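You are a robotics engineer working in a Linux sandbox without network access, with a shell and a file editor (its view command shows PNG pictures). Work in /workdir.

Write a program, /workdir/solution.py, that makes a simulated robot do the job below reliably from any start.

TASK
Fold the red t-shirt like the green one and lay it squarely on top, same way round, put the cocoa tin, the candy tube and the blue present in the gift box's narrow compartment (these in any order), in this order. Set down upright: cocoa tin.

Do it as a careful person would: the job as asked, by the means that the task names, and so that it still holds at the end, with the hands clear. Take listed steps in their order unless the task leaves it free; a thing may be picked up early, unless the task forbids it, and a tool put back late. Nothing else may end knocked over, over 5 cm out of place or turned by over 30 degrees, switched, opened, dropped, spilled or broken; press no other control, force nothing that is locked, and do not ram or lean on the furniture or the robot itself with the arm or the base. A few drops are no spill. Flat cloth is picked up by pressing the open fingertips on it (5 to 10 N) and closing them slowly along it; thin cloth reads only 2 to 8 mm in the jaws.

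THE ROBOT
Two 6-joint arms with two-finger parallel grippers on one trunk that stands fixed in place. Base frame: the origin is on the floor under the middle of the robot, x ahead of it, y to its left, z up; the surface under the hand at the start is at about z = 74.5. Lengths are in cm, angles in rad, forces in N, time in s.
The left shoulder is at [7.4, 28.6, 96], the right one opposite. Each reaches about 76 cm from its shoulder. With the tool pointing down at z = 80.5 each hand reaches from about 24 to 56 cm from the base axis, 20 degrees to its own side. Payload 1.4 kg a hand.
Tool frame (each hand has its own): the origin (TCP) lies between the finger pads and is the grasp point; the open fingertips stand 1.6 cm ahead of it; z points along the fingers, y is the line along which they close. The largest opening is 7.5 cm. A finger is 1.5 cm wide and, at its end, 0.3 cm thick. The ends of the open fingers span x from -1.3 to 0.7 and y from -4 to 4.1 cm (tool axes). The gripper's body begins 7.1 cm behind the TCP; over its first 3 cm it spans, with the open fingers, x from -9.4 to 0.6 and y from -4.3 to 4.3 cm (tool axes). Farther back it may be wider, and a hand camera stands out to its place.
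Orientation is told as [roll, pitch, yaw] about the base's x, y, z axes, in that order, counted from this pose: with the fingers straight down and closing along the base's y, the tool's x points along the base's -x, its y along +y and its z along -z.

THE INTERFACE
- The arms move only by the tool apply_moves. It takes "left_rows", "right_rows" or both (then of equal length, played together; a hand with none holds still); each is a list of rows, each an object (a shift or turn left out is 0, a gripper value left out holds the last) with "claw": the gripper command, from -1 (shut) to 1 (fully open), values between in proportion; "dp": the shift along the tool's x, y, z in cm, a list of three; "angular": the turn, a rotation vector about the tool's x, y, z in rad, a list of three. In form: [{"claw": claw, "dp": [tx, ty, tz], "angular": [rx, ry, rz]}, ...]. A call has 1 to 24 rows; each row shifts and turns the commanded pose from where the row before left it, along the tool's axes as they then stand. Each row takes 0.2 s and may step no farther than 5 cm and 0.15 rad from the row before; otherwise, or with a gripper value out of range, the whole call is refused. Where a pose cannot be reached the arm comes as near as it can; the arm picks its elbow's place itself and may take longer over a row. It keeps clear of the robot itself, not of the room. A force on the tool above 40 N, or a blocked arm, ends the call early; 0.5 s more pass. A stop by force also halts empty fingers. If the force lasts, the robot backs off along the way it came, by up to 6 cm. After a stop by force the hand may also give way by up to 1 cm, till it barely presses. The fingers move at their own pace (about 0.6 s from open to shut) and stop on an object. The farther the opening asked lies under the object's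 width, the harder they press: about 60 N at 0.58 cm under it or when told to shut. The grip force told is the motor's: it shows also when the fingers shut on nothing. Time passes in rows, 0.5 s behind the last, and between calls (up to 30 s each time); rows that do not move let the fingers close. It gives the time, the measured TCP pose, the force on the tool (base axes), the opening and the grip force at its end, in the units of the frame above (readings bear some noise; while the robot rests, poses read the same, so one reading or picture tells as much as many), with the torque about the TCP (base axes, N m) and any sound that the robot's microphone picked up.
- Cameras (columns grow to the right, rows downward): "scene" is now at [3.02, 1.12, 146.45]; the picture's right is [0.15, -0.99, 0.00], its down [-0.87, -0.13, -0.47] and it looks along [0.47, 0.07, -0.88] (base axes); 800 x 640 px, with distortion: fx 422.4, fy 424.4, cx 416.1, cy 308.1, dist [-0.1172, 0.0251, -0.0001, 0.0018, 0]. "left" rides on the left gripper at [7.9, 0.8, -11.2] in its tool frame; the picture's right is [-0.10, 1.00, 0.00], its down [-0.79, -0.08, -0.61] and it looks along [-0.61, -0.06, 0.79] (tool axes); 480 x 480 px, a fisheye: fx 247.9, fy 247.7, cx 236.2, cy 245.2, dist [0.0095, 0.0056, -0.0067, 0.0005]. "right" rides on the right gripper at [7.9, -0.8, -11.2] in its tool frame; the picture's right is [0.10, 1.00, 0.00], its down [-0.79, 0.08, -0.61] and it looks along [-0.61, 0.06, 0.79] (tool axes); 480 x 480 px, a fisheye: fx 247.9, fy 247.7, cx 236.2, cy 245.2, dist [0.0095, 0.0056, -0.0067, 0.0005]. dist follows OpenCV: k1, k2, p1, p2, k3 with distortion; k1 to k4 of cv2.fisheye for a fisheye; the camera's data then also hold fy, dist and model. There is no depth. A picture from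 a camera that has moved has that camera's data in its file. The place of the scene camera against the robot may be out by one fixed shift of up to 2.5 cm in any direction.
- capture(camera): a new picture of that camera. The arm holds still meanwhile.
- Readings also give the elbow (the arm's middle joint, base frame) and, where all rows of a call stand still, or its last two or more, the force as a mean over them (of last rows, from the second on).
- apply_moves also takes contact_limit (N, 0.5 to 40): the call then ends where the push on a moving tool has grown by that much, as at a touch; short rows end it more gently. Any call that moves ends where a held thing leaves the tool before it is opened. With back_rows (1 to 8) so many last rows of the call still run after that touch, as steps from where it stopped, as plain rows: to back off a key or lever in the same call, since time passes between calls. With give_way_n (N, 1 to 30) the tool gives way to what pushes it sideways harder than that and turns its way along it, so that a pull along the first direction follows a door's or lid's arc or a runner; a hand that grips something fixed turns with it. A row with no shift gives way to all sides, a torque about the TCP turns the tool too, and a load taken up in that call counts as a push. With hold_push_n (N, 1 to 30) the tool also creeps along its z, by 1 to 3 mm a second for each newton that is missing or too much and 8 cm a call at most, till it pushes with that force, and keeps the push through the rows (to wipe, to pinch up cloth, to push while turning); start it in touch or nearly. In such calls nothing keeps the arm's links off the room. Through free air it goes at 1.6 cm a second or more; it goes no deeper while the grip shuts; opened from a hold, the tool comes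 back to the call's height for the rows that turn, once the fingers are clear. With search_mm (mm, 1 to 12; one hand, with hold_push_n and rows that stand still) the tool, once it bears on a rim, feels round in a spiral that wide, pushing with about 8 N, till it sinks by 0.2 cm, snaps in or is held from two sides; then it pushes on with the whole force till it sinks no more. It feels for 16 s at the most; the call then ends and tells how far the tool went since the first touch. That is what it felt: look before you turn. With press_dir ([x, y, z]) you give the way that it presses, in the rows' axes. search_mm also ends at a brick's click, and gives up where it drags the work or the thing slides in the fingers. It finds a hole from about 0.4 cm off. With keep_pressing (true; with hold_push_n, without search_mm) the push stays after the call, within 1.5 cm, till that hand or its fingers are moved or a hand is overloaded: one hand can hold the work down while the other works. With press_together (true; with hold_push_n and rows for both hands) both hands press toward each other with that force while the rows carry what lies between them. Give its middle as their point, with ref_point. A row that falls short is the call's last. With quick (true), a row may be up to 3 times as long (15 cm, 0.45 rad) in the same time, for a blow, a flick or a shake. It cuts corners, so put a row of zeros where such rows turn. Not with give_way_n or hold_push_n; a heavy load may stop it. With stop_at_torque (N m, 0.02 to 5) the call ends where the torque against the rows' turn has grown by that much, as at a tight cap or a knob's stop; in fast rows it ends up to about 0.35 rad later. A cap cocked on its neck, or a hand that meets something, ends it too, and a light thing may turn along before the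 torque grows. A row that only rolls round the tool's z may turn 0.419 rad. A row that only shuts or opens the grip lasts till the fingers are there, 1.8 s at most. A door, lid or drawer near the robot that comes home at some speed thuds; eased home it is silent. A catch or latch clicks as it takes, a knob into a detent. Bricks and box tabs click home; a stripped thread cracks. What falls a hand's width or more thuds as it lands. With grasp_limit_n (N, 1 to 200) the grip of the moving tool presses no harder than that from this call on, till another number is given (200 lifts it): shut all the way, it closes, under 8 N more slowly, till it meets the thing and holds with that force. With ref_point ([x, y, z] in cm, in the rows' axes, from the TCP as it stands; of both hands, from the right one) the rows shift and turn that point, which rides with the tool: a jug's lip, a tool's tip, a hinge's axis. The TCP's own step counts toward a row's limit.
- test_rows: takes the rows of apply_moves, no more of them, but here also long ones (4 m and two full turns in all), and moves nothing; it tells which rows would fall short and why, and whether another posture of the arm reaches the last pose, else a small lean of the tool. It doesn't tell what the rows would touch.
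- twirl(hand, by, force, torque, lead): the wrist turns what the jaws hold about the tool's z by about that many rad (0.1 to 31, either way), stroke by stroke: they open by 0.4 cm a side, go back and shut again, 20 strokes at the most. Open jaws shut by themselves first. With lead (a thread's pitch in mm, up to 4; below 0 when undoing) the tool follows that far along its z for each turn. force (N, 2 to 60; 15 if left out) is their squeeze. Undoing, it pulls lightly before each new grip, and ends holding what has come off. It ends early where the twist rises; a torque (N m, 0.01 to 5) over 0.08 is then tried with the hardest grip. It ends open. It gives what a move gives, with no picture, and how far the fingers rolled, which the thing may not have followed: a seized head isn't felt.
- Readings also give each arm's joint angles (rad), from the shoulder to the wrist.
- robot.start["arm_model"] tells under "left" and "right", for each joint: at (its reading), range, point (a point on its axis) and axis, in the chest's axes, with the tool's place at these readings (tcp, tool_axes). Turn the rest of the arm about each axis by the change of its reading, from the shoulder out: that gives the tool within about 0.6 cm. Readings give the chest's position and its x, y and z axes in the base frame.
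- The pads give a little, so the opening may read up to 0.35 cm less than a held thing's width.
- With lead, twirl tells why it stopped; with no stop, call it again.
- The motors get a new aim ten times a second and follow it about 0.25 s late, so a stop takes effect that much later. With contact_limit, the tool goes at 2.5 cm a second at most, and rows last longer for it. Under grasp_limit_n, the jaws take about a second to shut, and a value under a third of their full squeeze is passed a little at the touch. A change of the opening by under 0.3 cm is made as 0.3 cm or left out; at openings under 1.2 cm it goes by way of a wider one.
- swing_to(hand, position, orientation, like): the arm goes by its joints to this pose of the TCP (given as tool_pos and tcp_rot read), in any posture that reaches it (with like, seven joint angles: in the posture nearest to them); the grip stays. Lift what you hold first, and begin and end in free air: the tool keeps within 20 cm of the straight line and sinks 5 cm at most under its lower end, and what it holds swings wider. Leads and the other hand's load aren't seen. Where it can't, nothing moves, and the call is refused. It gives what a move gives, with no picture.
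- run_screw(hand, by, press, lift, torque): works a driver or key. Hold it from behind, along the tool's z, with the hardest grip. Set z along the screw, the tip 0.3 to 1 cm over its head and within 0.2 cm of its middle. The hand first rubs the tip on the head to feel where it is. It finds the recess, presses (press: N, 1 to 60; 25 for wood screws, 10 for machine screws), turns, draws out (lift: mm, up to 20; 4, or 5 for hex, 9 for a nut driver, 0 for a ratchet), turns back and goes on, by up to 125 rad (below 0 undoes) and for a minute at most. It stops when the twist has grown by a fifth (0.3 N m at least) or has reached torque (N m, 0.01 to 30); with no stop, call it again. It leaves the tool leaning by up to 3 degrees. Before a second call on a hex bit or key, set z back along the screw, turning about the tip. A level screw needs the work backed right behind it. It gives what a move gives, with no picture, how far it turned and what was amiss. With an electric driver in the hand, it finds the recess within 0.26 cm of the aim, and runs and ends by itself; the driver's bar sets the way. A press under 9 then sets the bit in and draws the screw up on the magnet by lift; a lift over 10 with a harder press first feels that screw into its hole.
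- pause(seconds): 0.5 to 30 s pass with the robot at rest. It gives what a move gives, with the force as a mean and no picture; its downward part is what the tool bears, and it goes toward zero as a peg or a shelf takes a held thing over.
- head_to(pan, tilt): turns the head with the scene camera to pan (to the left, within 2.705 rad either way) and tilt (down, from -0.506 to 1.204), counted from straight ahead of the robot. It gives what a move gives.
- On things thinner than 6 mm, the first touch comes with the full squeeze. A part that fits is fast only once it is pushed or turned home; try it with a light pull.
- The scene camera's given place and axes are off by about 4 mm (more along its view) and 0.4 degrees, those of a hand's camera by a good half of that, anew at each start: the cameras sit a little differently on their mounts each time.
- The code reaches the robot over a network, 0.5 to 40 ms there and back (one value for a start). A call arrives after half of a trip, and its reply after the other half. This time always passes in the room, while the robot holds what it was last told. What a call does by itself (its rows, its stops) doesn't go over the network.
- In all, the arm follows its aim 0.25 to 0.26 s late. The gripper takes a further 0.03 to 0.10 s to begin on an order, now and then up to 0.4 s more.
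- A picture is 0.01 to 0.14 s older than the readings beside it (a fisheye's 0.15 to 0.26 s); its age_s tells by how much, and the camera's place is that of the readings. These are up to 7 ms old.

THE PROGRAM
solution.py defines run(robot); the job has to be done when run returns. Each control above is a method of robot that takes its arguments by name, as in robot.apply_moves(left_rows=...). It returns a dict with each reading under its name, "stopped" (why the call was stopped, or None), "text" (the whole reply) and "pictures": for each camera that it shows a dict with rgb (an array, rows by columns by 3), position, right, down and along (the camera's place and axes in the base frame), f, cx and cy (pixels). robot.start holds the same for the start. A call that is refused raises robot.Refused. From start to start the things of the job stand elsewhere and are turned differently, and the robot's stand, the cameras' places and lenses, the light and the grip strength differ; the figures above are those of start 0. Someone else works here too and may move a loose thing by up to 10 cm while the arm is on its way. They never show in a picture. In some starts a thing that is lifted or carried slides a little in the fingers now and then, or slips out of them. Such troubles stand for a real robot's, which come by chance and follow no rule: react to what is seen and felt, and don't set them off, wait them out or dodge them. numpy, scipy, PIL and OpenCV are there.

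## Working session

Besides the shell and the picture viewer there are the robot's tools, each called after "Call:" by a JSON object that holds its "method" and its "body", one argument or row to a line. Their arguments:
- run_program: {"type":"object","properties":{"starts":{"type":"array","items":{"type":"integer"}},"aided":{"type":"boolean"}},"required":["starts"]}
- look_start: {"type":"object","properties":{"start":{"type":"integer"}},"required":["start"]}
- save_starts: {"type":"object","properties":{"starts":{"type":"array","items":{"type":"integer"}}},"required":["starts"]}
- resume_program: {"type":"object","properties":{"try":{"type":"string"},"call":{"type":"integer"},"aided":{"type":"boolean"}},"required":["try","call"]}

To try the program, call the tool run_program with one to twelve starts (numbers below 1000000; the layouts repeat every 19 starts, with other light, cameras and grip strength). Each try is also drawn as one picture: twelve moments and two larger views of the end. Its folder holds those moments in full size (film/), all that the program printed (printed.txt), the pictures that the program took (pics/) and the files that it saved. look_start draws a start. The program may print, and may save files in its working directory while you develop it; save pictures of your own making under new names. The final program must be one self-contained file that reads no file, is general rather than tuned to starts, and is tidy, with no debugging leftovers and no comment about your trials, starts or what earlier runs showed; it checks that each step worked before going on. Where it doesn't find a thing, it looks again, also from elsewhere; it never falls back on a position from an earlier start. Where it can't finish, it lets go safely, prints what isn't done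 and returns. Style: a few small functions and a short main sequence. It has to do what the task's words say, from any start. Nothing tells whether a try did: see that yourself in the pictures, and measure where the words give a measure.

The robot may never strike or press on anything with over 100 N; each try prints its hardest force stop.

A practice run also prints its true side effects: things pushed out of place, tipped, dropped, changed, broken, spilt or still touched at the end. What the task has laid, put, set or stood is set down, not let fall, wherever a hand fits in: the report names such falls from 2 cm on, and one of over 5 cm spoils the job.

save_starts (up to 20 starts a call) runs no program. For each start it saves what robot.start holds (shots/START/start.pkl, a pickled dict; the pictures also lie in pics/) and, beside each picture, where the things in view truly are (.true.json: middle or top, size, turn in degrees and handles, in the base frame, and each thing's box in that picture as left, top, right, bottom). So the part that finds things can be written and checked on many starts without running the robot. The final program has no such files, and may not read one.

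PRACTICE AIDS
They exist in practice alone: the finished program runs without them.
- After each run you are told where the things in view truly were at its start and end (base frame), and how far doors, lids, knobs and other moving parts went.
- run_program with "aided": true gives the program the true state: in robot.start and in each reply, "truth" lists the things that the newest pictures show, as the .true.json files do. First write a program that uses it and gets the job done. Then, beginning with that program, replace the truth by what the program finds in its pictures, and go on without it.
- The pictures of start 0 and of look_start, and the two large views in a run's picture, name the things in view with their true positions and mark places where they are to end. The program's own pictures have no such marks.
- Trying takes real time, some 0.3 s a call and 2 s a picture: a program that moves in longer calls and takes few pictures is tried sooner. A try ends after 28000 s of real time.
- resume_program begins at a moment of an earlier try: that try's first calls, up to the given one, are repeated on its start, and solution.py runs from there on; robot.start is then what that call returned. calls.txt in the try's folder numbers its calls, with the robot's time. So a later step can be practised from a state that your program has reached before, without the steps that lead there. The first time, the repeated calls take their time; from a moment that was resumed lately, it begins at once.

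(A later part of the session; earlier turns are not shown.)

```bash
cd /workdir; for n in 1 12 2; do echo == $n; grep -vE "^find|^refind|^box|^in hand|^   want" runs/020_start$n/log.txt | sed 's/\.\([] ]\)/\1/g; s/  */ /g' | cut -c1-210 | awk '/^plan/{exit} {print}' | tail -n +3; done
```

```text
== 1
fix left [-0.9 2.5 0.1] [ 1 -2 4] 1.0 382
fix right [-0.3 -0.5 -0 ] [-0 1 -1] 1.0 280
shirt (25.4 38.0 -5°)
down t=18 l [27.2 50.9 74.7] d[-0.4 -0.6 -0.9] a[84 1 -3] F[-1 -0 3] w 3.44 | r [24.2 25 75.4] d[-1.1 -2.6 -4.4] a[86 21 -3] F[-3 -6 9] w 3.40
 off [array([-0.3, -0.2]), array([0.1, 0.3])]
shut t=29 l [27.4 50.8 74.7] d[-0.6 -0.5 -0.8] a[84 1 -3] F[0 1 6] w 0.30 | r [24.5 25.1 75.5] d[-1.3 -2.7 -4.4] a[86 22 -2] F[-1 -4 8] w 0.33
 widths [0.26, 0.18]
aim (8.7 28.0 0°)
fix left [ 1.7 1.3 -0.1] [-3 -3 -5] 0.86 360
fix right [-2.3 -1.5 -0.6] [-1 1 -6] 0.89 201
upper (9.4 23.0 9°)
there t=44 l [46 43.1 76.3] d[-0.1 1.3 -0.8] a[98 -2 9] F[-4 -3 1] w 0.26 | r [50.5 14.9 75.9] d[ 0.1 -1.8 -1.4] a[ 99 24 -21] F[3 4 4] w 0.18
wiped t=48 l [50.1 45.4 75.2] d[-0.3 -0.4 -0.7] a[98 -0 8] F[-6 -1 -1] w 2.96 | r [54.4 14.6 76.3] d[ 0.1 -1 -2.4] a[ 99 26 -25] F[-5 -4 4] w 2.96
pile (41.4 -17.4 -1°)
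found upper (10.1 23.6 9°) 1.0
TRUE corners [[34.5, 24.8], [24.7, 19.6], [24.6, -20.1], [42.1, -18.3]] own [[42.1, -18.3], [44.4, 13.4], [34.5, 24.8], [34.5, -25.2]] neck [43.6 -0.3] top 76.7
fix left [ 0.3 -0.4 -0.4] [-2 -2 3] 1.0 229
down t=61 l [43.8 5.8 74.7] d[-0.7 0.7 -2 ] a[-20 1 2] F[-2 1 6] w 3.55
 off [array([-0.1, -0.2])]
shut t=63 l [44 6.2 74.7] d[-0.8 0.3 -2 ] a[-20 1 4] F[-3 4 7] w 0.22
 widths [0.22]
there t=70 l [41.1 32.7 77.5] d[-0.4 -0.4 -0.7] a[ 24 1 -34] F[1 1 1] w 0.22
found upper (10.6 22.5 10°) 1.0
TRUE corners [[34.8, 24.8], [24.8, 19.9], [21.2, -6.7], [42.6, -8.2]] own [[42.3, -4.0], [44.1, 12.9], [34.8, 24.8], [34.6, 6.8]] neck [42.8 -0.8] top 79.0
near 20.9 edge v -6.9..-8.4
fix left [ 0.3 -0.2 0.1] [-0 -1 4] 1.0 300
down t=85 l [49.4 21.6 75.3] d[-0.9 0.8 -2.3] a[10 1 5] F[-2 -2 5] w 5.99
 off [array([ 0 , -0.1])]
shut t=86 l [49 22.3 75.4] d[-0.5 0.1 -2.4] a[10 1 7] F[-2 1 8] w 0.74
 widths [0.74]
fix right [ 0.1 -1 -0 ] [-2 2 1] 1.0 215
TROUBLE t=96 l [49.1 22.5 77.6] d[-0.2 -0.2 -0.1] a[ 8 -0 -33] F[-0 0 0] w 0.70 | r [33.9 18.7 75.9] d[0 0 0] a[19 19 8] F[-2 -3 0] w 5.99
stopped in row 3 (right hand): the force on the tool passed its limit at 40 N (the readings are from after the stop); the commanded pose is now the measured one
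== 12
fix left [ 1.1 -1.3 -0.1] [-0 2 -1] 1.0 302
fix right [ 1.1 -1.3 -0.1] [-0 -1 1] 1.0 295
shirt (34.1 37.3 -4°)
down t=18 l [35.3 51.9 74.7] d[-1 -0.5 -1.3] a[86 1 -2] F[-0 0 4] w 3.42 | r [33.4 22.4 75.5] d[-1.5 -2.5 -4.8] a[88 24 -6] F[-3 -6 9] w 3.42
 off [array([-0.4, -0.2]), array([-0 , -0.1])]
shut t=24 l [35.5 51.7 74.7] d[-1.1 -0.4 -1.3] a[86 1 -3] F[-1 1 7] w 0.21 | r [33.1 22.4 75.3] d[-1.2 -2.5 -4.6] a[88 23 -6] F[-4 -6 8] w 0.21
 widths [0.21, 0.21]
aim (10.5 28.0 0°)
fix left [-1.9 0.4 -0.3] [-4 0 -6] 0.82 348
fix right [-3 -1.1 -0.3] [-2 0 -2] 0.89 379
upper (13.0 27.0 2°)
there t=38 l [52.2 43.6 77.1] d[-0.6 -0.1 -0.8] a[92 0 7] F[-6 -2 -0] w 0.21 | r [53.1 14.2 76.7] d[-0 -0.6 -1.8] a[ 93 27 -22] F[2 1 2] w 0.19
wiped t=43 l [54.4 43.6 74.9] d[ 1.1 0 -0.5] a[93 2 3] F[-4 -2 3] w 3.00 | r [56.8 14.2 76.5] d[ 0.2 -0.5 -2.1] a[ 92 32 -27] F[-4 -3 2] w 2.98
pile (48.1 -17.6 11°)
found upper (13.6 27.0 5°) 1.0
TRUE corners [[35.2, 23.3], [25.1, 18.7], [24.9, -21.8], [35.1, -26.3]] own [[41.9, -17.6], [40.6, 11.4], [35.2, 23.3], [35.1, -26.3]] neck [43.2 -1.5] top 76.9
fix left [-0.1 2.8 -0.4] [ 1 1 -1] 1.0 208
down t=56 l [46.4 3.5 74.7] d[-0.7 0.4 -2.3] a[-25 1 2] F[1 1 7] w 3.59
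 off [array([-0 , -0.1])]
shut t=57 l [46.4 3.8 74.8] d[-0.7 0.1 -2.3] a[-25 0 3] F[-6 4 6] w 0.21
 widths [0.21]
there t=65 l [45.1 33.8 77.3] d[-0.3 -0.6 -0.6] a[ 19 1 -33] F[0 0 1] w 0.21
found upper (13.5 26.5 5°) 1.0
TRUE corners [[35.1, 23.6], [25.0, 18.8], [21.9, -8.9], [43.4, -9.4]] own [[42.7, -8.8], [40.5, 11.3], [35.1, 23.6], [33.9, 3.9]] neck [43.4 -1.8] top 78.2
near 21.9 edge v -8.0..-8.4
fix left [-0.8 1.9 0.1] [ 0 2 -0] 1.0 290
down t=81 l [53.1 19.6 75 ] d[-0.7 -0.2 -2.4] a[5 2 5] F[-1 0 5] w 6.03
 off [array([ 0.1, -0.1])]
shut t=83 l [52.9 20 75.2] d[-0.4 -0.6 -2.5] a[4 1 7] F[ 7 -0 9] w 0.86
 widths [0.84]
fix right [-0.3 -0.1 -0.1] [-2 -1 6] 1.0 190
down t=98 r [38.5 21.5 76.5] d[-2 -3.2 -6.7] a[18 26 23] F[-2 -3 14] w 5.96
 off [array([0.3, 0.7])]
TROUBLE t=100 l [52.9 19.8 77.9] d[ 0.2 -0.4 -0.4] a[ 3 -0 -33] F[ 0 0 -0] w 0.84 | r [39 20.9 76.1] d[0 0 0] a[17 25 23] F[-1 -2 5] w 0.73
stopped in row 2 (right hand): the force on the tool passed its limit at 40 N (the readings are from after the stop); the commanded pose is now the measured one
== 2
fix left [ 0.3 0 -0 ] [-0 -0 1] 1.0 366
fix right [ 0 -0.9 -0 ] [-0 0 -1] 1.0 259
shirt (24.8 25.3 4°)
down t=17 l [23.9 39.4 74.6] d[-0.7 0.1 -0.3] a[93 0 -2] F[-1 0 5] w 3.39 | r [26.1 10.8 75.1] d[-0.8 -0.9 -2.4] a[93 1 -3] F[ 0 -2 6] w 3.39
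 off [array([-0.4, -0.3]), array([-0.2, -0.2])]
shut t=19 l [24.1 39.5 74.7] d[-1 0.1 -0.4] a[93 0 -2] F[-2 0 6] w 0.24 | r [26.4 10.8 75.2] d[-1.1 -0.9 -2.5] a[93 1 -4] F[1 1 8] w 0.24
 widths [0.24, 0.24]
aim (8.7 27.1 0°)
fix left [-0.2 1.5 -0.2] [-2 -2 -1] 0.85 358
fix right [-1.1 -0.4 -0.3] [-0 -2 -1] 0.87 397
upper (9.4 25.4 2°)
there t=32 l [48.1 41.3 76.4] d[-0.6 0.2 -1 ] a[91 -1 9] F[1 0 1] w 0.24 | r [49 12 75.7] d[ 0.4 -0.6 -1.1] a[ 92 22 -13] F[2 4 0] w 0.24
wiped t=41 l [52.1 42 75.1] d[-0.6 -0.3 -0.7] a[92 -0 8] F[-7 -2 0] w 3.04 | r [53 11.6 75.9] d[ 0.3 -0 -1.4] a[ 91 25 -18] F[-3 -1 0] w 3.04
pile (44.0 -16.1 -2°)
found upper (9.0 26.5 1°) 1.0
TRUE corners [[44.2, 15.8], [24.6, 19.9], [24.7, -19.6], [34.5, -24.9]] own [[43.0, -16.4], [44.2, 15.8], [34.5, 25.0], [34.5, -24.9]] neck [43.6 0 ] top 76.8
fix left [-0 -0.5 -0.1] [ 1 -2 1] 1.0 230
down t=56 l [39.9 4.3 74.7] d[-0.4 0.6 -1.8] a[-29 0 2] F[0 0 7] w 3.64
 off [array([-0.3, 0.1])]
shut t=66 l [40.1 4.7 74.7] d[-0.7 0.2 -1.8] a[-29 0 4] F[-1 2 7] w 0.24
 widths [0.24]
there t=74 l [41 31.1 77.6] d[-0.3 -0.6 -0.6] a[ 16 0 -34] F[0 1 1] w 0.24
found upper (9.2 26.0 1°) 1.0
TRUE corners [[44.1, 15.5], [24.6, 20.3], [22.6, -7.5], [44.1, -8.5]] own [[43.7, -6.5], [44.1, 15.5], [34.7, 25.1], [33.5, 4.8]] neck [43 -0.3] top 78.7
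near 22.0 edge v -7.3..-8.9
fix left [ 0.2 -0.6 0.1] [ 1 -1 1] 1.0 307
down t=87 l [47.4 19 75.1] d[-0.8 0.6 -2 ] a[1 1 5] F[ 0 -0 4] w 5.95
 off [array([ 0.1, -0.1])]
shut t=89 l [47.2 19.9 75.2] d[-0.5 -0.2 -2.1] a[1 0 7] F[1 0 9] w 0.80
 widths [0.77]
fix right [-0.7 -1 -0.3] [0 0 0] 1.0 189
down t=103 r [33.9 20.3 75.9] d[-1.3 -3.1 -5 ] a[10 22 14] F[-1 2 10] w 6.02
 off [array([-0.1, -0.1])]
shut t=109 r [34 19.5 75.3] d[-1.4 -2.3 -4.5] a[10 21 13] F[-1 -1 8] w 0.70
 widths [0.7]
hinge t=123 l [ 48.4 -25.3 94.7] d[ 0.2 0.1 -0.9] a[ 3 7 -65] F[-6 6 -1] w 0.73 | r [ 34.4 -25.2 92.9] d[0 0.4 0 ] a[ 6 22 3] F[3 1 1] w 0.66
laid t=131 l [ 48.5 -10.7 79.9] d[ 1.8 0.7 -1.2] a[ -3 -1 -44] F[-8 4 2] w 0.73 | r [ 35 -11 80.1] d[-0.2 0.3 -0.2] a[ 14 33 -17] F[ 1 -3 -1] w 0.66
TRUE LAID corners [[-8.7, 7.7], [-12.0, -9.1], [9.6, -10.0], [9.4, 7.2]] own [[9.5, 5.2], [9.2, -5.3], [0.1, -1.8], [-2.2, 1.4]] neck [ 8.1 -0.3] top 84.1
TROUBLE t=135 l [ 48.2 -10.8 80.1] d[0 0 0] a[ -2 -2 -45] F[ 0 -1 -0] w 2.94 | r [ 34.8 -10.5 80.1] d[0 0 0] a[ 14 33 -17] F[-1 -3 1] w 2.97
left hand out of reach, approached as far as the arm can: row 1 (row 1: the arm can't take that pose from this posture; short by 0.0 cm and 0.07 rad)
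```

```bash
cd /workdir; ls; wc -l p*.py main*.py dev.py
```

```text
build.sh
cal1.py
cal2.py
cal3.py
camerr.py
col.py
crop.py
des.py
dev.py
exp1.py
exp2.py
exp3.py
exp4.py
exp5.py
exp6.py
exp7.py
fake.py
fin.py
fitcol.py
fitcol2.py
fitcol3.py
kin.py
lib.py
lib2.py
main1.py
main2.py
main3.py
mont.py
ort.py
p0_head.py
p1_arm.py
p2_see.py
p3_cloth.py
p4_items.py
pics
plans.sh
runs
shots
solution.py
start0
t1.py
t10.py
t11.py
t12.py
t2.py
t3.py
t4.py
t5.py
t6.py
t7.py
t8.py
t9.py
tl.py
v
vis.py
   59 p0_head.py
  214 p1_arm.py
  225 p2_see.py
  162 p3_cloth.py
  335 p4_items.py
   21 main1.py
   12 main2.py
   15 main3.py
   40 dev.py
 1083 total
```

```bash
cd /workdir; cat p0_head.py p1_arm.py
```

```text
"""Folds the red t-shirt onto the green one and packs three gifts into the box's narrow compartment.

Lengths are in cm and angles in rad. A hand's pose is the point between its fingertips and its
angles (yaw, tilt, roll). A thing's frame has u along it, away from the robot, and v to its left.
"""
import cv2
import numpy as np
from scipy.optimize import least_squares
from scipy.spatial.transform import Rotation

rad = np.radians
UP = np.array([0., 0., 1.])
TABLE, BOX_FLOOR, PILE_TOP, RIM = 74.5, 74.9, 77., 77.5


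class Trouble(Exception):
    """A step did not work."""


def unit(angle):
    return np.array([np.cos(angle), np.sin(angle)])


def heading(v):
    return np.arctan2(v[1], v[0])


def xyz(xy, z):
    return np.array([xy[0], xy[1], z], float)


def turned(vector):
    return Rotation.from_rotvec(vector).as_matrix()


def between(R, S):
    return Rotation.from_matrix(R.T @ S).as_rotvec()


class Frame:
    """A place and heading on the table."""

    def __init__(self, origin, yaw):
        self.o, self.yaw = np.array(origin[:2], float), yaw
        self.u, self.v = unit(yaw), unit(yaw + np.pi / 2)

    def __call__(self, u, v, z=None):
        p = self.o + u * self.u + v * self.v
        return p if z is None else xyz(p, z)

    def local(self, points):
        return (np.asarray(points)[..., :2] - self.o) @ np.c_[self.u, self.v]

    def world(self, points):
        return self.o + points @ np.array([self.u, self.v])

    def shifted(self, by):
        return Frame(self.o + by, self.yaw)


# ---------------------------------------------------------------- the arms

BASE = {'left': np.array([6., 30.]), 'right': np.array([6., -30.])}
DOWN = np.diag([-1., 1., -1.])
TIP, HAND_GAP = 1.6, 3.
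STIFFNESS = 100 * np.array([80., 80, 80, 10, 10, 10])
PARK = {'left': ((22, 50, 98), rad([50, 0, 0])), 'right': ((29, -31, 111), rad([0, 32, 0]))}
# An arm as balls: link (0 hand, 1 wrist, 2 forearm, 3 upper arm), place in that link, radius.
BALLS = np.array([
    [0, 0, 0, 0, .5], [0, -3.6, 0, -3.8, 1.2], [0, -1.5, 5.6, -9, .4], [0, -1.5, -5.6, -9, .4],
    [0, -9, 4.8, -9, .5], [0, -9, -4.8, -9, .5], [0, -9.6, 0, -9.6, .8], [0, -4.6, 0, -12.5, 2.6],
    [0, 9.7, 0, -12.5, 1.4], [0, 7, 0, -12, 1], [0, 4.5, 0, -12, 1], [0, 1.5, 0, -12, 1], [0, -4.6, 0, -16.2, 3.6],
    [1, -7.1, 0, 0, 3.5], [1, -3.5, 0, 0, 3.5], [1, 2.8, 0, 3, 1.5], [1, -.8, 0, -3.5, 4.3], [1, 0, 0, -6.6, 4.7],
    [2, -.5, 0, -4, 4.3], [2, -1.5, 0, -10, 3.4], [2, -1.2, 0, -13.5, 3.3], [2, -1, 0, -17, 3.2], [2, -1.5, 0, -22.5, 6],
    [3, 1, 0, -7, 4.5], [3, .5, 0, -16, 4.5]])
PLATE_MIDDLE, PLATE_HALF = np.array([-5.1, 0, -9 - TIP]), np.array([4.6, 5.4, 1])
RADII = BALLS[:, 4]


def tool(angles):
    """The tool's axes: turned by yaw, the fingers tilted that way and rolled to its left."""
    return Rotation.from_euler('ZXY', [angles[0], angles[2], -angles[1]]).as_matrix() @ DOWN


def angles_of(R):
    yaw, roll, pitch = Rotation.from_matrix(R @ DOWN).as_euler('ZXY')
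    return np.array([yaw, -pitch, roll])


def posture(side, p, R):
    """The joints' places and axes in this pose, and how far (rad) they stay from their ends."""
    wrist = p - 4.4 * R[:, 0] - (16.6 + TIP) * R[:, 2]
    out = xyz(unit(heading(wrist[:2] - BASE[side])), 0)
    across = np.array([-out[1], out[0], 0])
    lean = np.arctan2(R[:, 2] @ out, R[2, 2]) % (2 * np.pi)
    shoulder = xyz(BASE[side], 96) + 2 * out
    fourth = wrist - 7.4 * (np.sin(lean) * out + np.cos(lean) * UP)
    r, z = (fourth - shoulder) @ out, fourth[2] - 96
    c = (r * r + z * z - 26.4 ** 2 - 25.2 ** 2) / (2 * 26.4 * 25.2)
    bend = np.arccos(np.clip(c, -1, 1))
    upper = np.arctan2(r, z) - np.arctan2(25.2 * np.sin(bend), 26.4 + 25.2 * np.cos(bend))
    elbow = shoulder + 26.4 * (np.sin(upper) * out + np.cos(upper) * UP)
    fifth = np.cos(lean) * out - np.sin(lean) * UP
    twist = np.arctan2(fifth @ R[:, 1], fifth @ R[:, 0])
    room = min(bend - .25 - max(c - 1, 0), 2.81 - bend, 1.536 - abs(lean - upper - bend - .24), 2.059 - abs(twist))
    return (np.array([shoulder - 2 * out, shoulder, elbow, fourth, wrist, wrist]),
            np.array([UP, across, across, across, fifth, R[:, 2]]), room)


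def shape(side, p, R):
    """The middles of the arm's balls in this pose, and the joints' room."""
    places, axes, room = posture(side, p, R)
    origins, frames = [p - TIP * R[:, 2]], [R]
    for k in (4, 3, 2):
        z = places[k] - places[k - 1]
        z /= np.linalg.norm(z)
        origins.append(places[k])
        frames.append(np.c_[np.cross(axes[1], z), axes[1], z])
    link = BALLS[:, 0].astype(int)
    return np.array(origins)[link] + np.einsum('kij,kj->ki', np.array(frames)[link], BALLS[:, 1:4]), room


def beyond(offsets):
    """The signed distance from the corner in which all of a row's offsets are below zero."""
    return np.linalg.norm(np.maximum(offsets, 0), axis=1) + np.minimum(offsets.max(1), 0)


def pushing(side, p, R, force):
    """The pose to command so that the soft arm, held at p and R, pushes with that force."""
    places, axes, _ = posture(side, p, R)
    levers = np.cross(axes, p - places)
    give = levers @ force / STIFFNESS
    return p + give @ levers, turned(give @ axes) @ R


class Arm:
    """One arm: p, R, angles and gap are what it was told; at, axes, width and force are what it reads."""

    def __init__(self, side, reply):
        self.side = side
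        self.read(reply)
        self.stay()
        self.gap = self.width

    def stay(self):
        self.p, self.R, self.angles = self.at, self.axes, angles_of(self.axes)

    def read(self, reply):
        self.axes = Rotation.from_euler('xyz', reply[self.side + '_tcp_rot']).as_matrix() @ DOWN
        self.at = np.array(reply[self.side + '_tool_pos']) + TIP * self.axes[:, 2]
        self.width, self.force = reply[self.side + '_width'], np.array(reply[self.side + '_force'])

    def row(self, p, R, gap):
        shift = self.R.T @ (p - TIP * R[:, 2] - self.p + TIP * self.R[:, 2])
        turn = between(self.R, R)
        self.p, self.R, self.gap = p, R, gap
        return {'dp': shift.tolist(), 'angular': turn.tolist(), 'claw': float(np.clip(gap / 3.75 - 1, -1, 1))}

    def drop(self, gap):
        """How far the lowest corner of the fingertips lies below the point between them."""
        return max(1.3 * self.R[2, 0], -.7 * self.R[2, 0]) + (gap / 2 + .3) * abs(self.R[2, 1])


class Rig:
    """Both arms, moved within their reach and clear of each other, the table and the wall."""

    def __init__(self, robot):
        self.robot = robot
        self.L, self.R = self.arms = Arm('left', robot.start), Arm('right', robot.start)
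        self.wall = -42.

    def read(self, reply):
        for arm in self.arms:
            arm.read(reply)
        return reply

    def lacks(self, poses, floor):
        """What (cm) the poses {arm: (point, axes)} lack of a safe distance from every limit."""
        every = [poses.get(arm, (arm.p, arm.R)) for arm in self.arms]
        shapes = [shape(arm.side, *pose) for arm, pose in zip(self.arms, every)]
        lack = []
        for arm, (balls, room), (other, _), (p, R) in zip(self.arms, shapes, shapes[::-1], every):
            x, y, z = balls.T
            platform = beyond(np.c_[x - 16, z - 86]) - RADII
            foot = beyond(np.c_[np.linalg.norm(balls[:, :2] - BASE[arm.side], axis=1), z - 99]) - RADII
            plate = beyond(np.abs((other - p) @ R - PLATE_MIDDLE) - PLATE_HALF) - RADII
            lack.append(HAND_GAP - plate.min())
            if arm in poses:
                lack += [20 * (.12 - room), 1.2 - platform.min(), 8 - foot[:18].min(),
                         floor + 2 - (z - RADII)[2:].min(), self.wall - (y - RADII)[2:].min()]
        gaps = np.linalg.norm(shapes[0][0][:, None] - shapes[1][0], axis=-1) - RADII - RADII[:, None]
        return np.maximum(np.r_[lack, HAND_GAP - gaps.min(1)], 0)

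    def orient(self, wishes, floor=TABLE, weights=(1, 1, 1), lean=0., inertia=0.):
        """The poses nearest to the wishes {arm: (point, angles)} that the arms can take together."""
        wish = np.concatenate([angles for _, angles in wishes.values()])
        weights = np.tile(weights, len(wishes))

        def poses(change):
            angles = (wish + lean + change).reshape(-1, 3)
            return {arm: (np.array(p, float), a) for (arm, (p, _)), a in zip(wishes.items(), angles)}

        def cost(change):
            lack = self.lacks({arm: (p, tool(angles)) for arm, (p, angles) in poses(change).items()}, floor)
            return np.r_[weights * (lean + change), 2 * lack, inertia * change]

        return poses(least_squares(cost, np.zeros(len(wish)), x_scale=.15, ftol=1e-3, xtol=1e-3).x)

    def send(self, plan, **options):
        """Plays the rows {arm: [(point, axes, gap), ...]}."""
        for k in range(0, len(next(iter(plan.values()))), 24):
            rows = {arm.side + '_rows': [arm.row(*pose) for pose in poses[k:k + 24]] for arm, poses in plan.items()}
            reply = self.read(self.robot.apply_moves(**rows, **options))
            short = [f'{key}: {text}' for key, text in reply.items() if 'out of reach' in key]
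            if reply['stopped'] or short:
                for arm in plan:
                    arm.stay()
                raise Trouble(reply['stopped'] or short[0])

    def move(self, ways, step=3., rows=1, **options):
        """Straight moves through {arm: [(point, axes, gap), ...]}; what is None or left out stays."""
        plan = {arm: [(arm.p, arm.R, arm.gap)] for arm in ways}
        for goals in zip(*ways.values()):
            legs = {}
            for arm, goal in zip(ways, goals):
                p, R, gap = plan[arm][-1]
                q, S, wide = (old if new is None else new for old, new in zip((p, R, gap), goal + (None, None)))
                legs[arm] = p, q - p, R, between(R, S), gap, wide - gap
            n = int(np.ceil(max(max(np.linalg.norm(leg[1]) / step, np.linalg.norm(leg[3]) / .13, rows,
                                    (np.linalg.norm(leg[1]) + TIP * np.linalg.norm(leg[3])) / 4.9)
                                for leg in legs.values())))
            for arm, (p, shift, R, turn, gap, widen) in legs.items():
                plan[arm] += [(p + shift * t, R @ turned(turn * t), gap + widen * t) for t in np.arange(1, n + 1) / n]
        self.send({arm: poses[1:] for arm, poses in plan.items()}, **options)

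    def travel(self, *stops, step=4.4, floor=TABLE, weights=(1, 1, 1), gap=None):
        """Moves through stops {arm: (point, angles)}, leaning the hands on the way as they need."""
        poses = {arm: (arm.p, arm.angles) for arm in stops[0]}
        ways = {arm: [] for arm in poses}
        for stop in stops:
            start, goal, lean = poses, self.orient(stop, floor, weights), 0.
            n = int(np.ceil(max(max(np.linalg.norm(goal[arm][0] - start[arm][0]) / step,
                                    np.linalg.norm(goal[arm][1] - start[arm][1]) / .125, 1) for arm in ways)))
            for t in np.arange(1, n + 1) / n:
                wishes = {arm: tuple(a + (b - a) * t for a, b in zip(start[arm], goal[arm])) for arm in ways}
                poses = self.orient(wishes, floor, weights, lean, 1.5 * (t < 1))
                lean = np.concatenate([poses[arm][1] - wishes[arm][1] for arm in ways])
                for arm, (p, angles) in poses.items():
                    ways[arm].append((p, tool(angles), gap))
        self.move(ways, step=step * 1.01)
        for arm, (_, angles) in poses.items():
            arm.angles = angles

    def shift(self, shifts, step=1.5, floor=TABLE - 5, gap=None):
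        """Shifts the commands by {arm: vector}, leaning the hands no more than they must."""
        self.travel({arm: (arm.p + by, arm.angles) for arm, by in shifts.items()}, step=step, floor=floor, weights=(3, 3, 3), gap=gap)

    def settle(self, goals, tries=2):
        """Shifts the commands until the readings are at the goals {arm: point}."""
        for _ in range(tries):
            off = {arm: .8 * np.clip(goal - arm.at, -2, 2) for arm, goal in goals.items()}
            if max(np.linalg.norm(o) for o in off.values()) < .25:
                break
            self.shift(off, step=.8)

    def jaws(self, arms, gap, **options):
        self.move({arm: [(None, None, gap)] for arm in arms}, rows=2, **options)

    def park(self, *arms):
        """Lifts the hands and takes them out of the scene camera's view."""
        arms = [arm for arm in arms or self.arms if np.linalg.norm(arm.p - PARK[arm.side][0]) > 3]
        if arms:
            self.travel({arm: (xyz(arm.p, max(arm.p[2], 88)), arm.angles) for arm in arms}, {arm: PARK[arm.side] for arm in arms})
```

```bash
cd /workdir; cat p2_see.py
```

```text
# ---------------------------------------------------------------- seeing

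def mirrored(half):
    half = np.array(half, float)
    return np.vstack([half, half[::-1] * [1, -1]])


SHIRT = mirrored([(0, 16.65), (26.2, 16.65), (25, 20.5), (34, 26), (41.1, 14.3), (44.1, 6.8), (45.1, 5.4), (43.6, 2.4)])
PILE = mirrored([(-11.5, 3), (-10.7, 8.1), (1, 8.7), (8.5, 8.9), (9.6, 6), (10.5, 4.9), (9.3, 2.2)])
BOX = mirrored([(-18, 12.5), (18, 12.5)])


def disc(size):
    return cv2.getStructuringElement(cv2.MORPH_ELLIPSE, (size, size))


def closed(mask, size):
    return cv2.morphologyEx(mask.astype(np.uint8), cv2.MORPH_CLOSE, disc(size)) > 0


def opened(mask, size=3):
    return cv2.morphologyEx(mask.astype(np.uint8), cv2.MORPH_OPEN, np.ones((size, size))) > 0


def grown(mask, size):
    return cv2.dilate(mask.astype(np.uint8), np.ones((size, size))) > 0


def largest(mask):
    n, labels, stats, _ = cv2.connectedComponentsWithStats(opened(mask).astype(np.uint8))
    return labels == 1 + stats[1:, 4].argmax() if n > 1 else labels > 0


def hit(eye, rays, z):
    """Where the rays meet the level z."""
    return eye[:2] + rays[:, :2] * ((z - eye[2]) / np.minimum(rays[:, 2], -1e-3))[:, None]


def outside(points, polygon):
    """The signed distance of points from a polygon."""
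    edges = np.roll(polygon, -1, 0) - polygon
    d = points[:, None] - polygon
    off = d - np.clip((d * edges).sum(-1) / ((edges * edges).sum(-1) + 1e-9), 0, 1)[..., None] * edges
    crossing = ((d[..., 1] < 0) != (d[..., 1] < edges[:, 1])) & (d[..., 0] < d[..., 1] * edges[:, 0] / (edges[:, 1] + 1e-9))
    return np.linalg.norm(off, axis=-1).min(1) * np.where(crossing.sum(1) % 2, -1, 1)


def thinned(rows, count=150):
    return rows[::max(1, len(rows) // count)]


def robust_fit(misses, first, spreads, scales=(2, .8, .3)):
    """The values near 'first' (by their spreads) that make most misses small, and the share that is."""
    x = first = np.array(first, float)
    for scale in scales:
        def cost(x):
            m = misses(x)
            return np.r_[np.sign(m) * np.sqrt(np.log1p((m / scale) ** 2) * 60 / len(m)), (x - first) / spreads]
        x = least_squares(cost, x, x_scale=spreads, ftol=1e-4).x
    return x, np.mean(np.abs(misses(x)) < .6)


class View:
    """A picture, its camera, and where it shows which colours."""

    def __init__(self, picture, shift=0.):
        self.eye = np.array(picture['position'], float) + shift
        self.axes = np.array([picture['right'], picture['down'], picture['along']], float).T
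        self.K = np.array([[picture['f'], 0, picture['cx']], [0, picture['fy'], picture['cy']], [0, 0, 1.]])
        self.dist = np.array(picture['dist'], float)
        self.lens = cv2.fisheye if picture['model'] == 'fisheye' else cv2
        self.colour = np.log(cv2.GaussianBlur(np.array(picture['rgb'], np.float32), (0, 0), .7) + 6)
        r, g, b = self.colour.transpose(2, 0, 1)
        rg, gb, light = r - g, g - b, np.exp(r)
        table = (np.hypot(rg - .62, gb - .87) < .17) & (light > 70)
        if table.sum() > 3000:
            rg, gb = rg + .62 - np.median(rg[table]), gb + .87 - np.median(gb[table])
        self.warmth = rg + gb
        self.red = (rg - gb > .28) & (rg > .75)
        self.green = (rg < .2) & (gb - rg > .5)
        self.wood = (self.warmth > 1.02) & (rg > .35) & (light > 50) & ~self.red
        self.pale = (self.warmth < 1.02) & (light > 75) & ~self.green
        self.bare = np.hypot(rg - .65, gb - .9) < .2
        self.gold = (gb > 1.22) & (rg > .45)
        self.brown = ((rg > .86) & (gb > .7) | (rg > .6) & (rg > gb) & (light < 85)) & ~self.gold
        self.blue = (self.warmth < .8) & grown(opened((self.warmth < .4) & (rg < .17), 2), 5)
        self.white = (self.warmth < 1.25) & (light > 80) & ~self.green
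        ridges = cv2.morphologyEx(g, cv2.MORPH_TOPHAT, disc(11))
        self.stripes = (rg - gb > .03) & (rg > .5) & ((gb < .75) & (light > 65) | grown((ridges > .3) & (self.warmth < 1.5), 7))
        self.lines = (ridges > .09) & (self.warmth < 1.15) & (light > 80) & ~grown(self.stripes | self.blue, 11)
        rows, cols = np.indices(r.shape)
        self.free = np.pad(np.ones(np.subtract(r.shape, 6), bool), 3)
        self.free &= (np.hypot(cols - self.K[0, 2], rows - self.K[1, 2]) < 255) | (self.lens is cv2)

    def hide_hand(self, arm):
        """Leaves out the hand that carries this camera."""
        tips = self.pixels([arm.at + arm.axes @ [0, s * (arm.width / 2 + .8), .6] for s in (-1, 1)])
        rows, cols = np.indices(self.free.shape)
        below = rows - tips[:, 1].min() + 4
        flare = np.minimum(below, 110)
        self.free &= (below < 0) | (cols < tips[0, 0] - flare) | (cols > tips[1, 0] + flare)
        return self

    def rays(self, pixels):
        if not len(pixels):
            return np.zeros((0, 3))
        xy = self.lens.undistortPoints(np.array(pixels, float).reshape(-1, 1, 2), self.K, self.dist)[:, 0]
        return np.c_[xy, np.ones(len(xy))] @ self.axes.T

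    def pixels(self, points):
        local = (np.reshape(points, (-1, 1, 3)) - self.eye) @ self.axes
        return self.lens.projectPoints(local, np.zeros(3), np.zeros(3), self.K, self.dist)[0][:, 0]

    def border(self, mask, beside=None):
        """The rays to the outer border of a mask; with 'beside', only where that colour adjoins."""
        contours = cv2.findContours(mask.astype(np.uint8), cv2.RETR_EXTERNAL, cv2.CHAIN_APPROX_NONE)[0]
        px = np.vstack([np.zeros((0, 2), int)] + [c[:, 0] for c in contours if len(c) > 40])
        valid = self.free if beside is None else self.free & grown(opened(beside), 5)
        px = px[valid[px[:, 1], px[:, 0]]]
        inward = np.dstack(np.gradient(cv2.GaussianBlur(mask.astype(np.float32), (0, 0), 1.5))[::-1])[px[:, 1], px[:, 0]]
        return self.rays(px - .5 * inward / (np.linalg.norm(inward, axis=1, keepdims=True) + 1e-6))

    def rims(self):
        """The rays to thin, pale lines such as the tops of the box's walls."""
        return self.rays(np.argwhere(self.lines & self.free)[:, ::-1])

    def outline(self, mask, z, beside=None):
        return hit(self.eye, self.border(mask, beside), z)


def place(points, polygon, guess=None):
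    """The frame in which the polygon fits these points best, and the share of them that it fits."""
    if len(points) < 40:
        return None, 0.
    points = thinned(points)
    middle = polygon.mean(0)
    guesses = [guess] if guess else [Frame(points.mean(0) - Frame((0, 0), a)(*middle), a) for a in rad([-25, 0, 25])]

    def frame(x):
        return Frame(x[:2] - Frame((0, 0), x[2])(*middle), x[2])

    fits = [robust_fit(lambda x: outside(frame(x).local(points), polygon), [*g(*middle), g.yaw], [8, 8, .4]) for g in guesses]
    x, share = max(fits, key=lambda fit: fit[1])
    return frame(x), share


class Eyes:
    """The cameras. The scene camera's place is corrected by what the pictures show."""

    def __init__(self, rig):
        self.rig, self.shift = rig, np.zeros(3)

    def picture(self, camera):
        self.rig.read(self.rig.robot.pause(seconds=.5))
        return self.rig.robot.capture(camera=camera)['pictures'][camera]

    def scene(self):
        return View(self.picture('scene'), self.shift)

    def hand(self, arm):
        return View(self.picture(arm.side))

    def level(self, view, outlines):
        """Corrects the scene camera's height so that outlines (rays, frame, polygon, z) have their true size."""
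        def misses(x):
            return np.concatenate([
                outside(Frame(frame.o + x[3 * i + 1:3 * i + 3], frame.yaw + x[3 * i + 3]).local(
                    hit(view.eye + x[0] * UP, thinned(rays), z)), polygon)
                for i, (rays, frame, polygon, z) in enumerate(outlines)])
        x, _ = robust_fit(misses, np.zeros(1 + 3 * len(outlines)), [3] + [5, 5, .2] * len(outlines), (.8, .3))
        self.shift[2] += x[0]
        view.eye[2] += x[0]

    def offset(self, arm, polygon, z, doubt=1.5):
        """How far the red outline lies from this polygon, seen from the hand and at its fingertips."""
        view = self.hand(arm).hide_hand(arm)
        fix = fix_hand(arm, view, view.border(opened(view.red), view.wood), lambda points: outside(points, polygon), z, doubt)
        return fix and -fix[0][:2]


def fix_hand(arm, view, rays, distances, z, doubt):
    """The shift and turn of the hand from its reading by which its rays meet the level z at distance zero."""
    points = hit(view.eye, rays, z)
    rays = thinned(rays[(np.linalg.norm(points - arm.at[:2], axis=1) < 22) & (np.abs(distances(points)) < 2 + 2 * doubt)], 200)
    if len(rays) < 30:
        return None
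    weights = np.minimum(1, 2 * (rays[:, 2] / np.linalg.norm(rays, axis=1)) ** 2) ** .7

    def misses(x):
        turn = turned(x[3:])
        return weights * distances(hit(arm.at + x[:3] + turn @ (view.eye - arm.at), rays @ turn.T, z))

    x, share = robust_fit(misses, np.zeros(6), [doubt, doubt, .5, .06, .06, .04 * doubt])
    say('fix', arm.side, x[:3].round(1), np.degrees(x[3:]).round(), round(share, 2), len(rays))
    return (x[:3], turned(x[3:])) if share > .5 else None


def off_rims(points):
    """The signed distance of points in the box's frame from the nearest of its walls' tops."""
    u, v = points.T
    off = np.array([np.abs(u) - 17.6, u - 8.8, np.abs(v) - 12.2])
    return np.where((off[0] > 1) | (off[2] > 1), np.maximum(off[0], off[2]), off[np.abs(off).argmin(0), np.arange(len(u))])


def table_edge(view):
    """The y at which the table ends on the right, just before the wall."""
    ys = np.arange(-60, -36, .25)
    px = view.pixels([(x, y, TABLE) for y in ys for x in range(40, 76, 2)]).astype(int)
    px = np.clip(px, 0, np.array(view.free.shape[::-1]) - 1)
    warmth = np.median(view.warmth[px[:, 1], px[:, 0]].reshape(len(ys), -1), 1)
    return ys[np.argmax(warmth > warmth.max() - .27)]


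def find_box(view, guess):
    """The box's frame by the tops of its walls, or None."""
    points = hit(view.eye, view.rims(), RIM)
    points = thinned(points[outside(guess.local(points), BOX) < 11], 300)
    if len(points) < 50:
        return None
    fits = [robust_fit(lambda x: off_rims(Frame(x[:2], x[2]).local(points)), [*guess(u, v), guess.yaw], [8, 8, .4], (1.5, .4))
            for u, v in ((0, 0), (6, 0), (-6, 0), (0, 6), (0, -6))]
    x, share = max(fits, key=lambda fit: fit[1])
    say('box', x.round(2), round(share, 2))
    return Frame(x[:2], x[2]) if share > .35 else None
```

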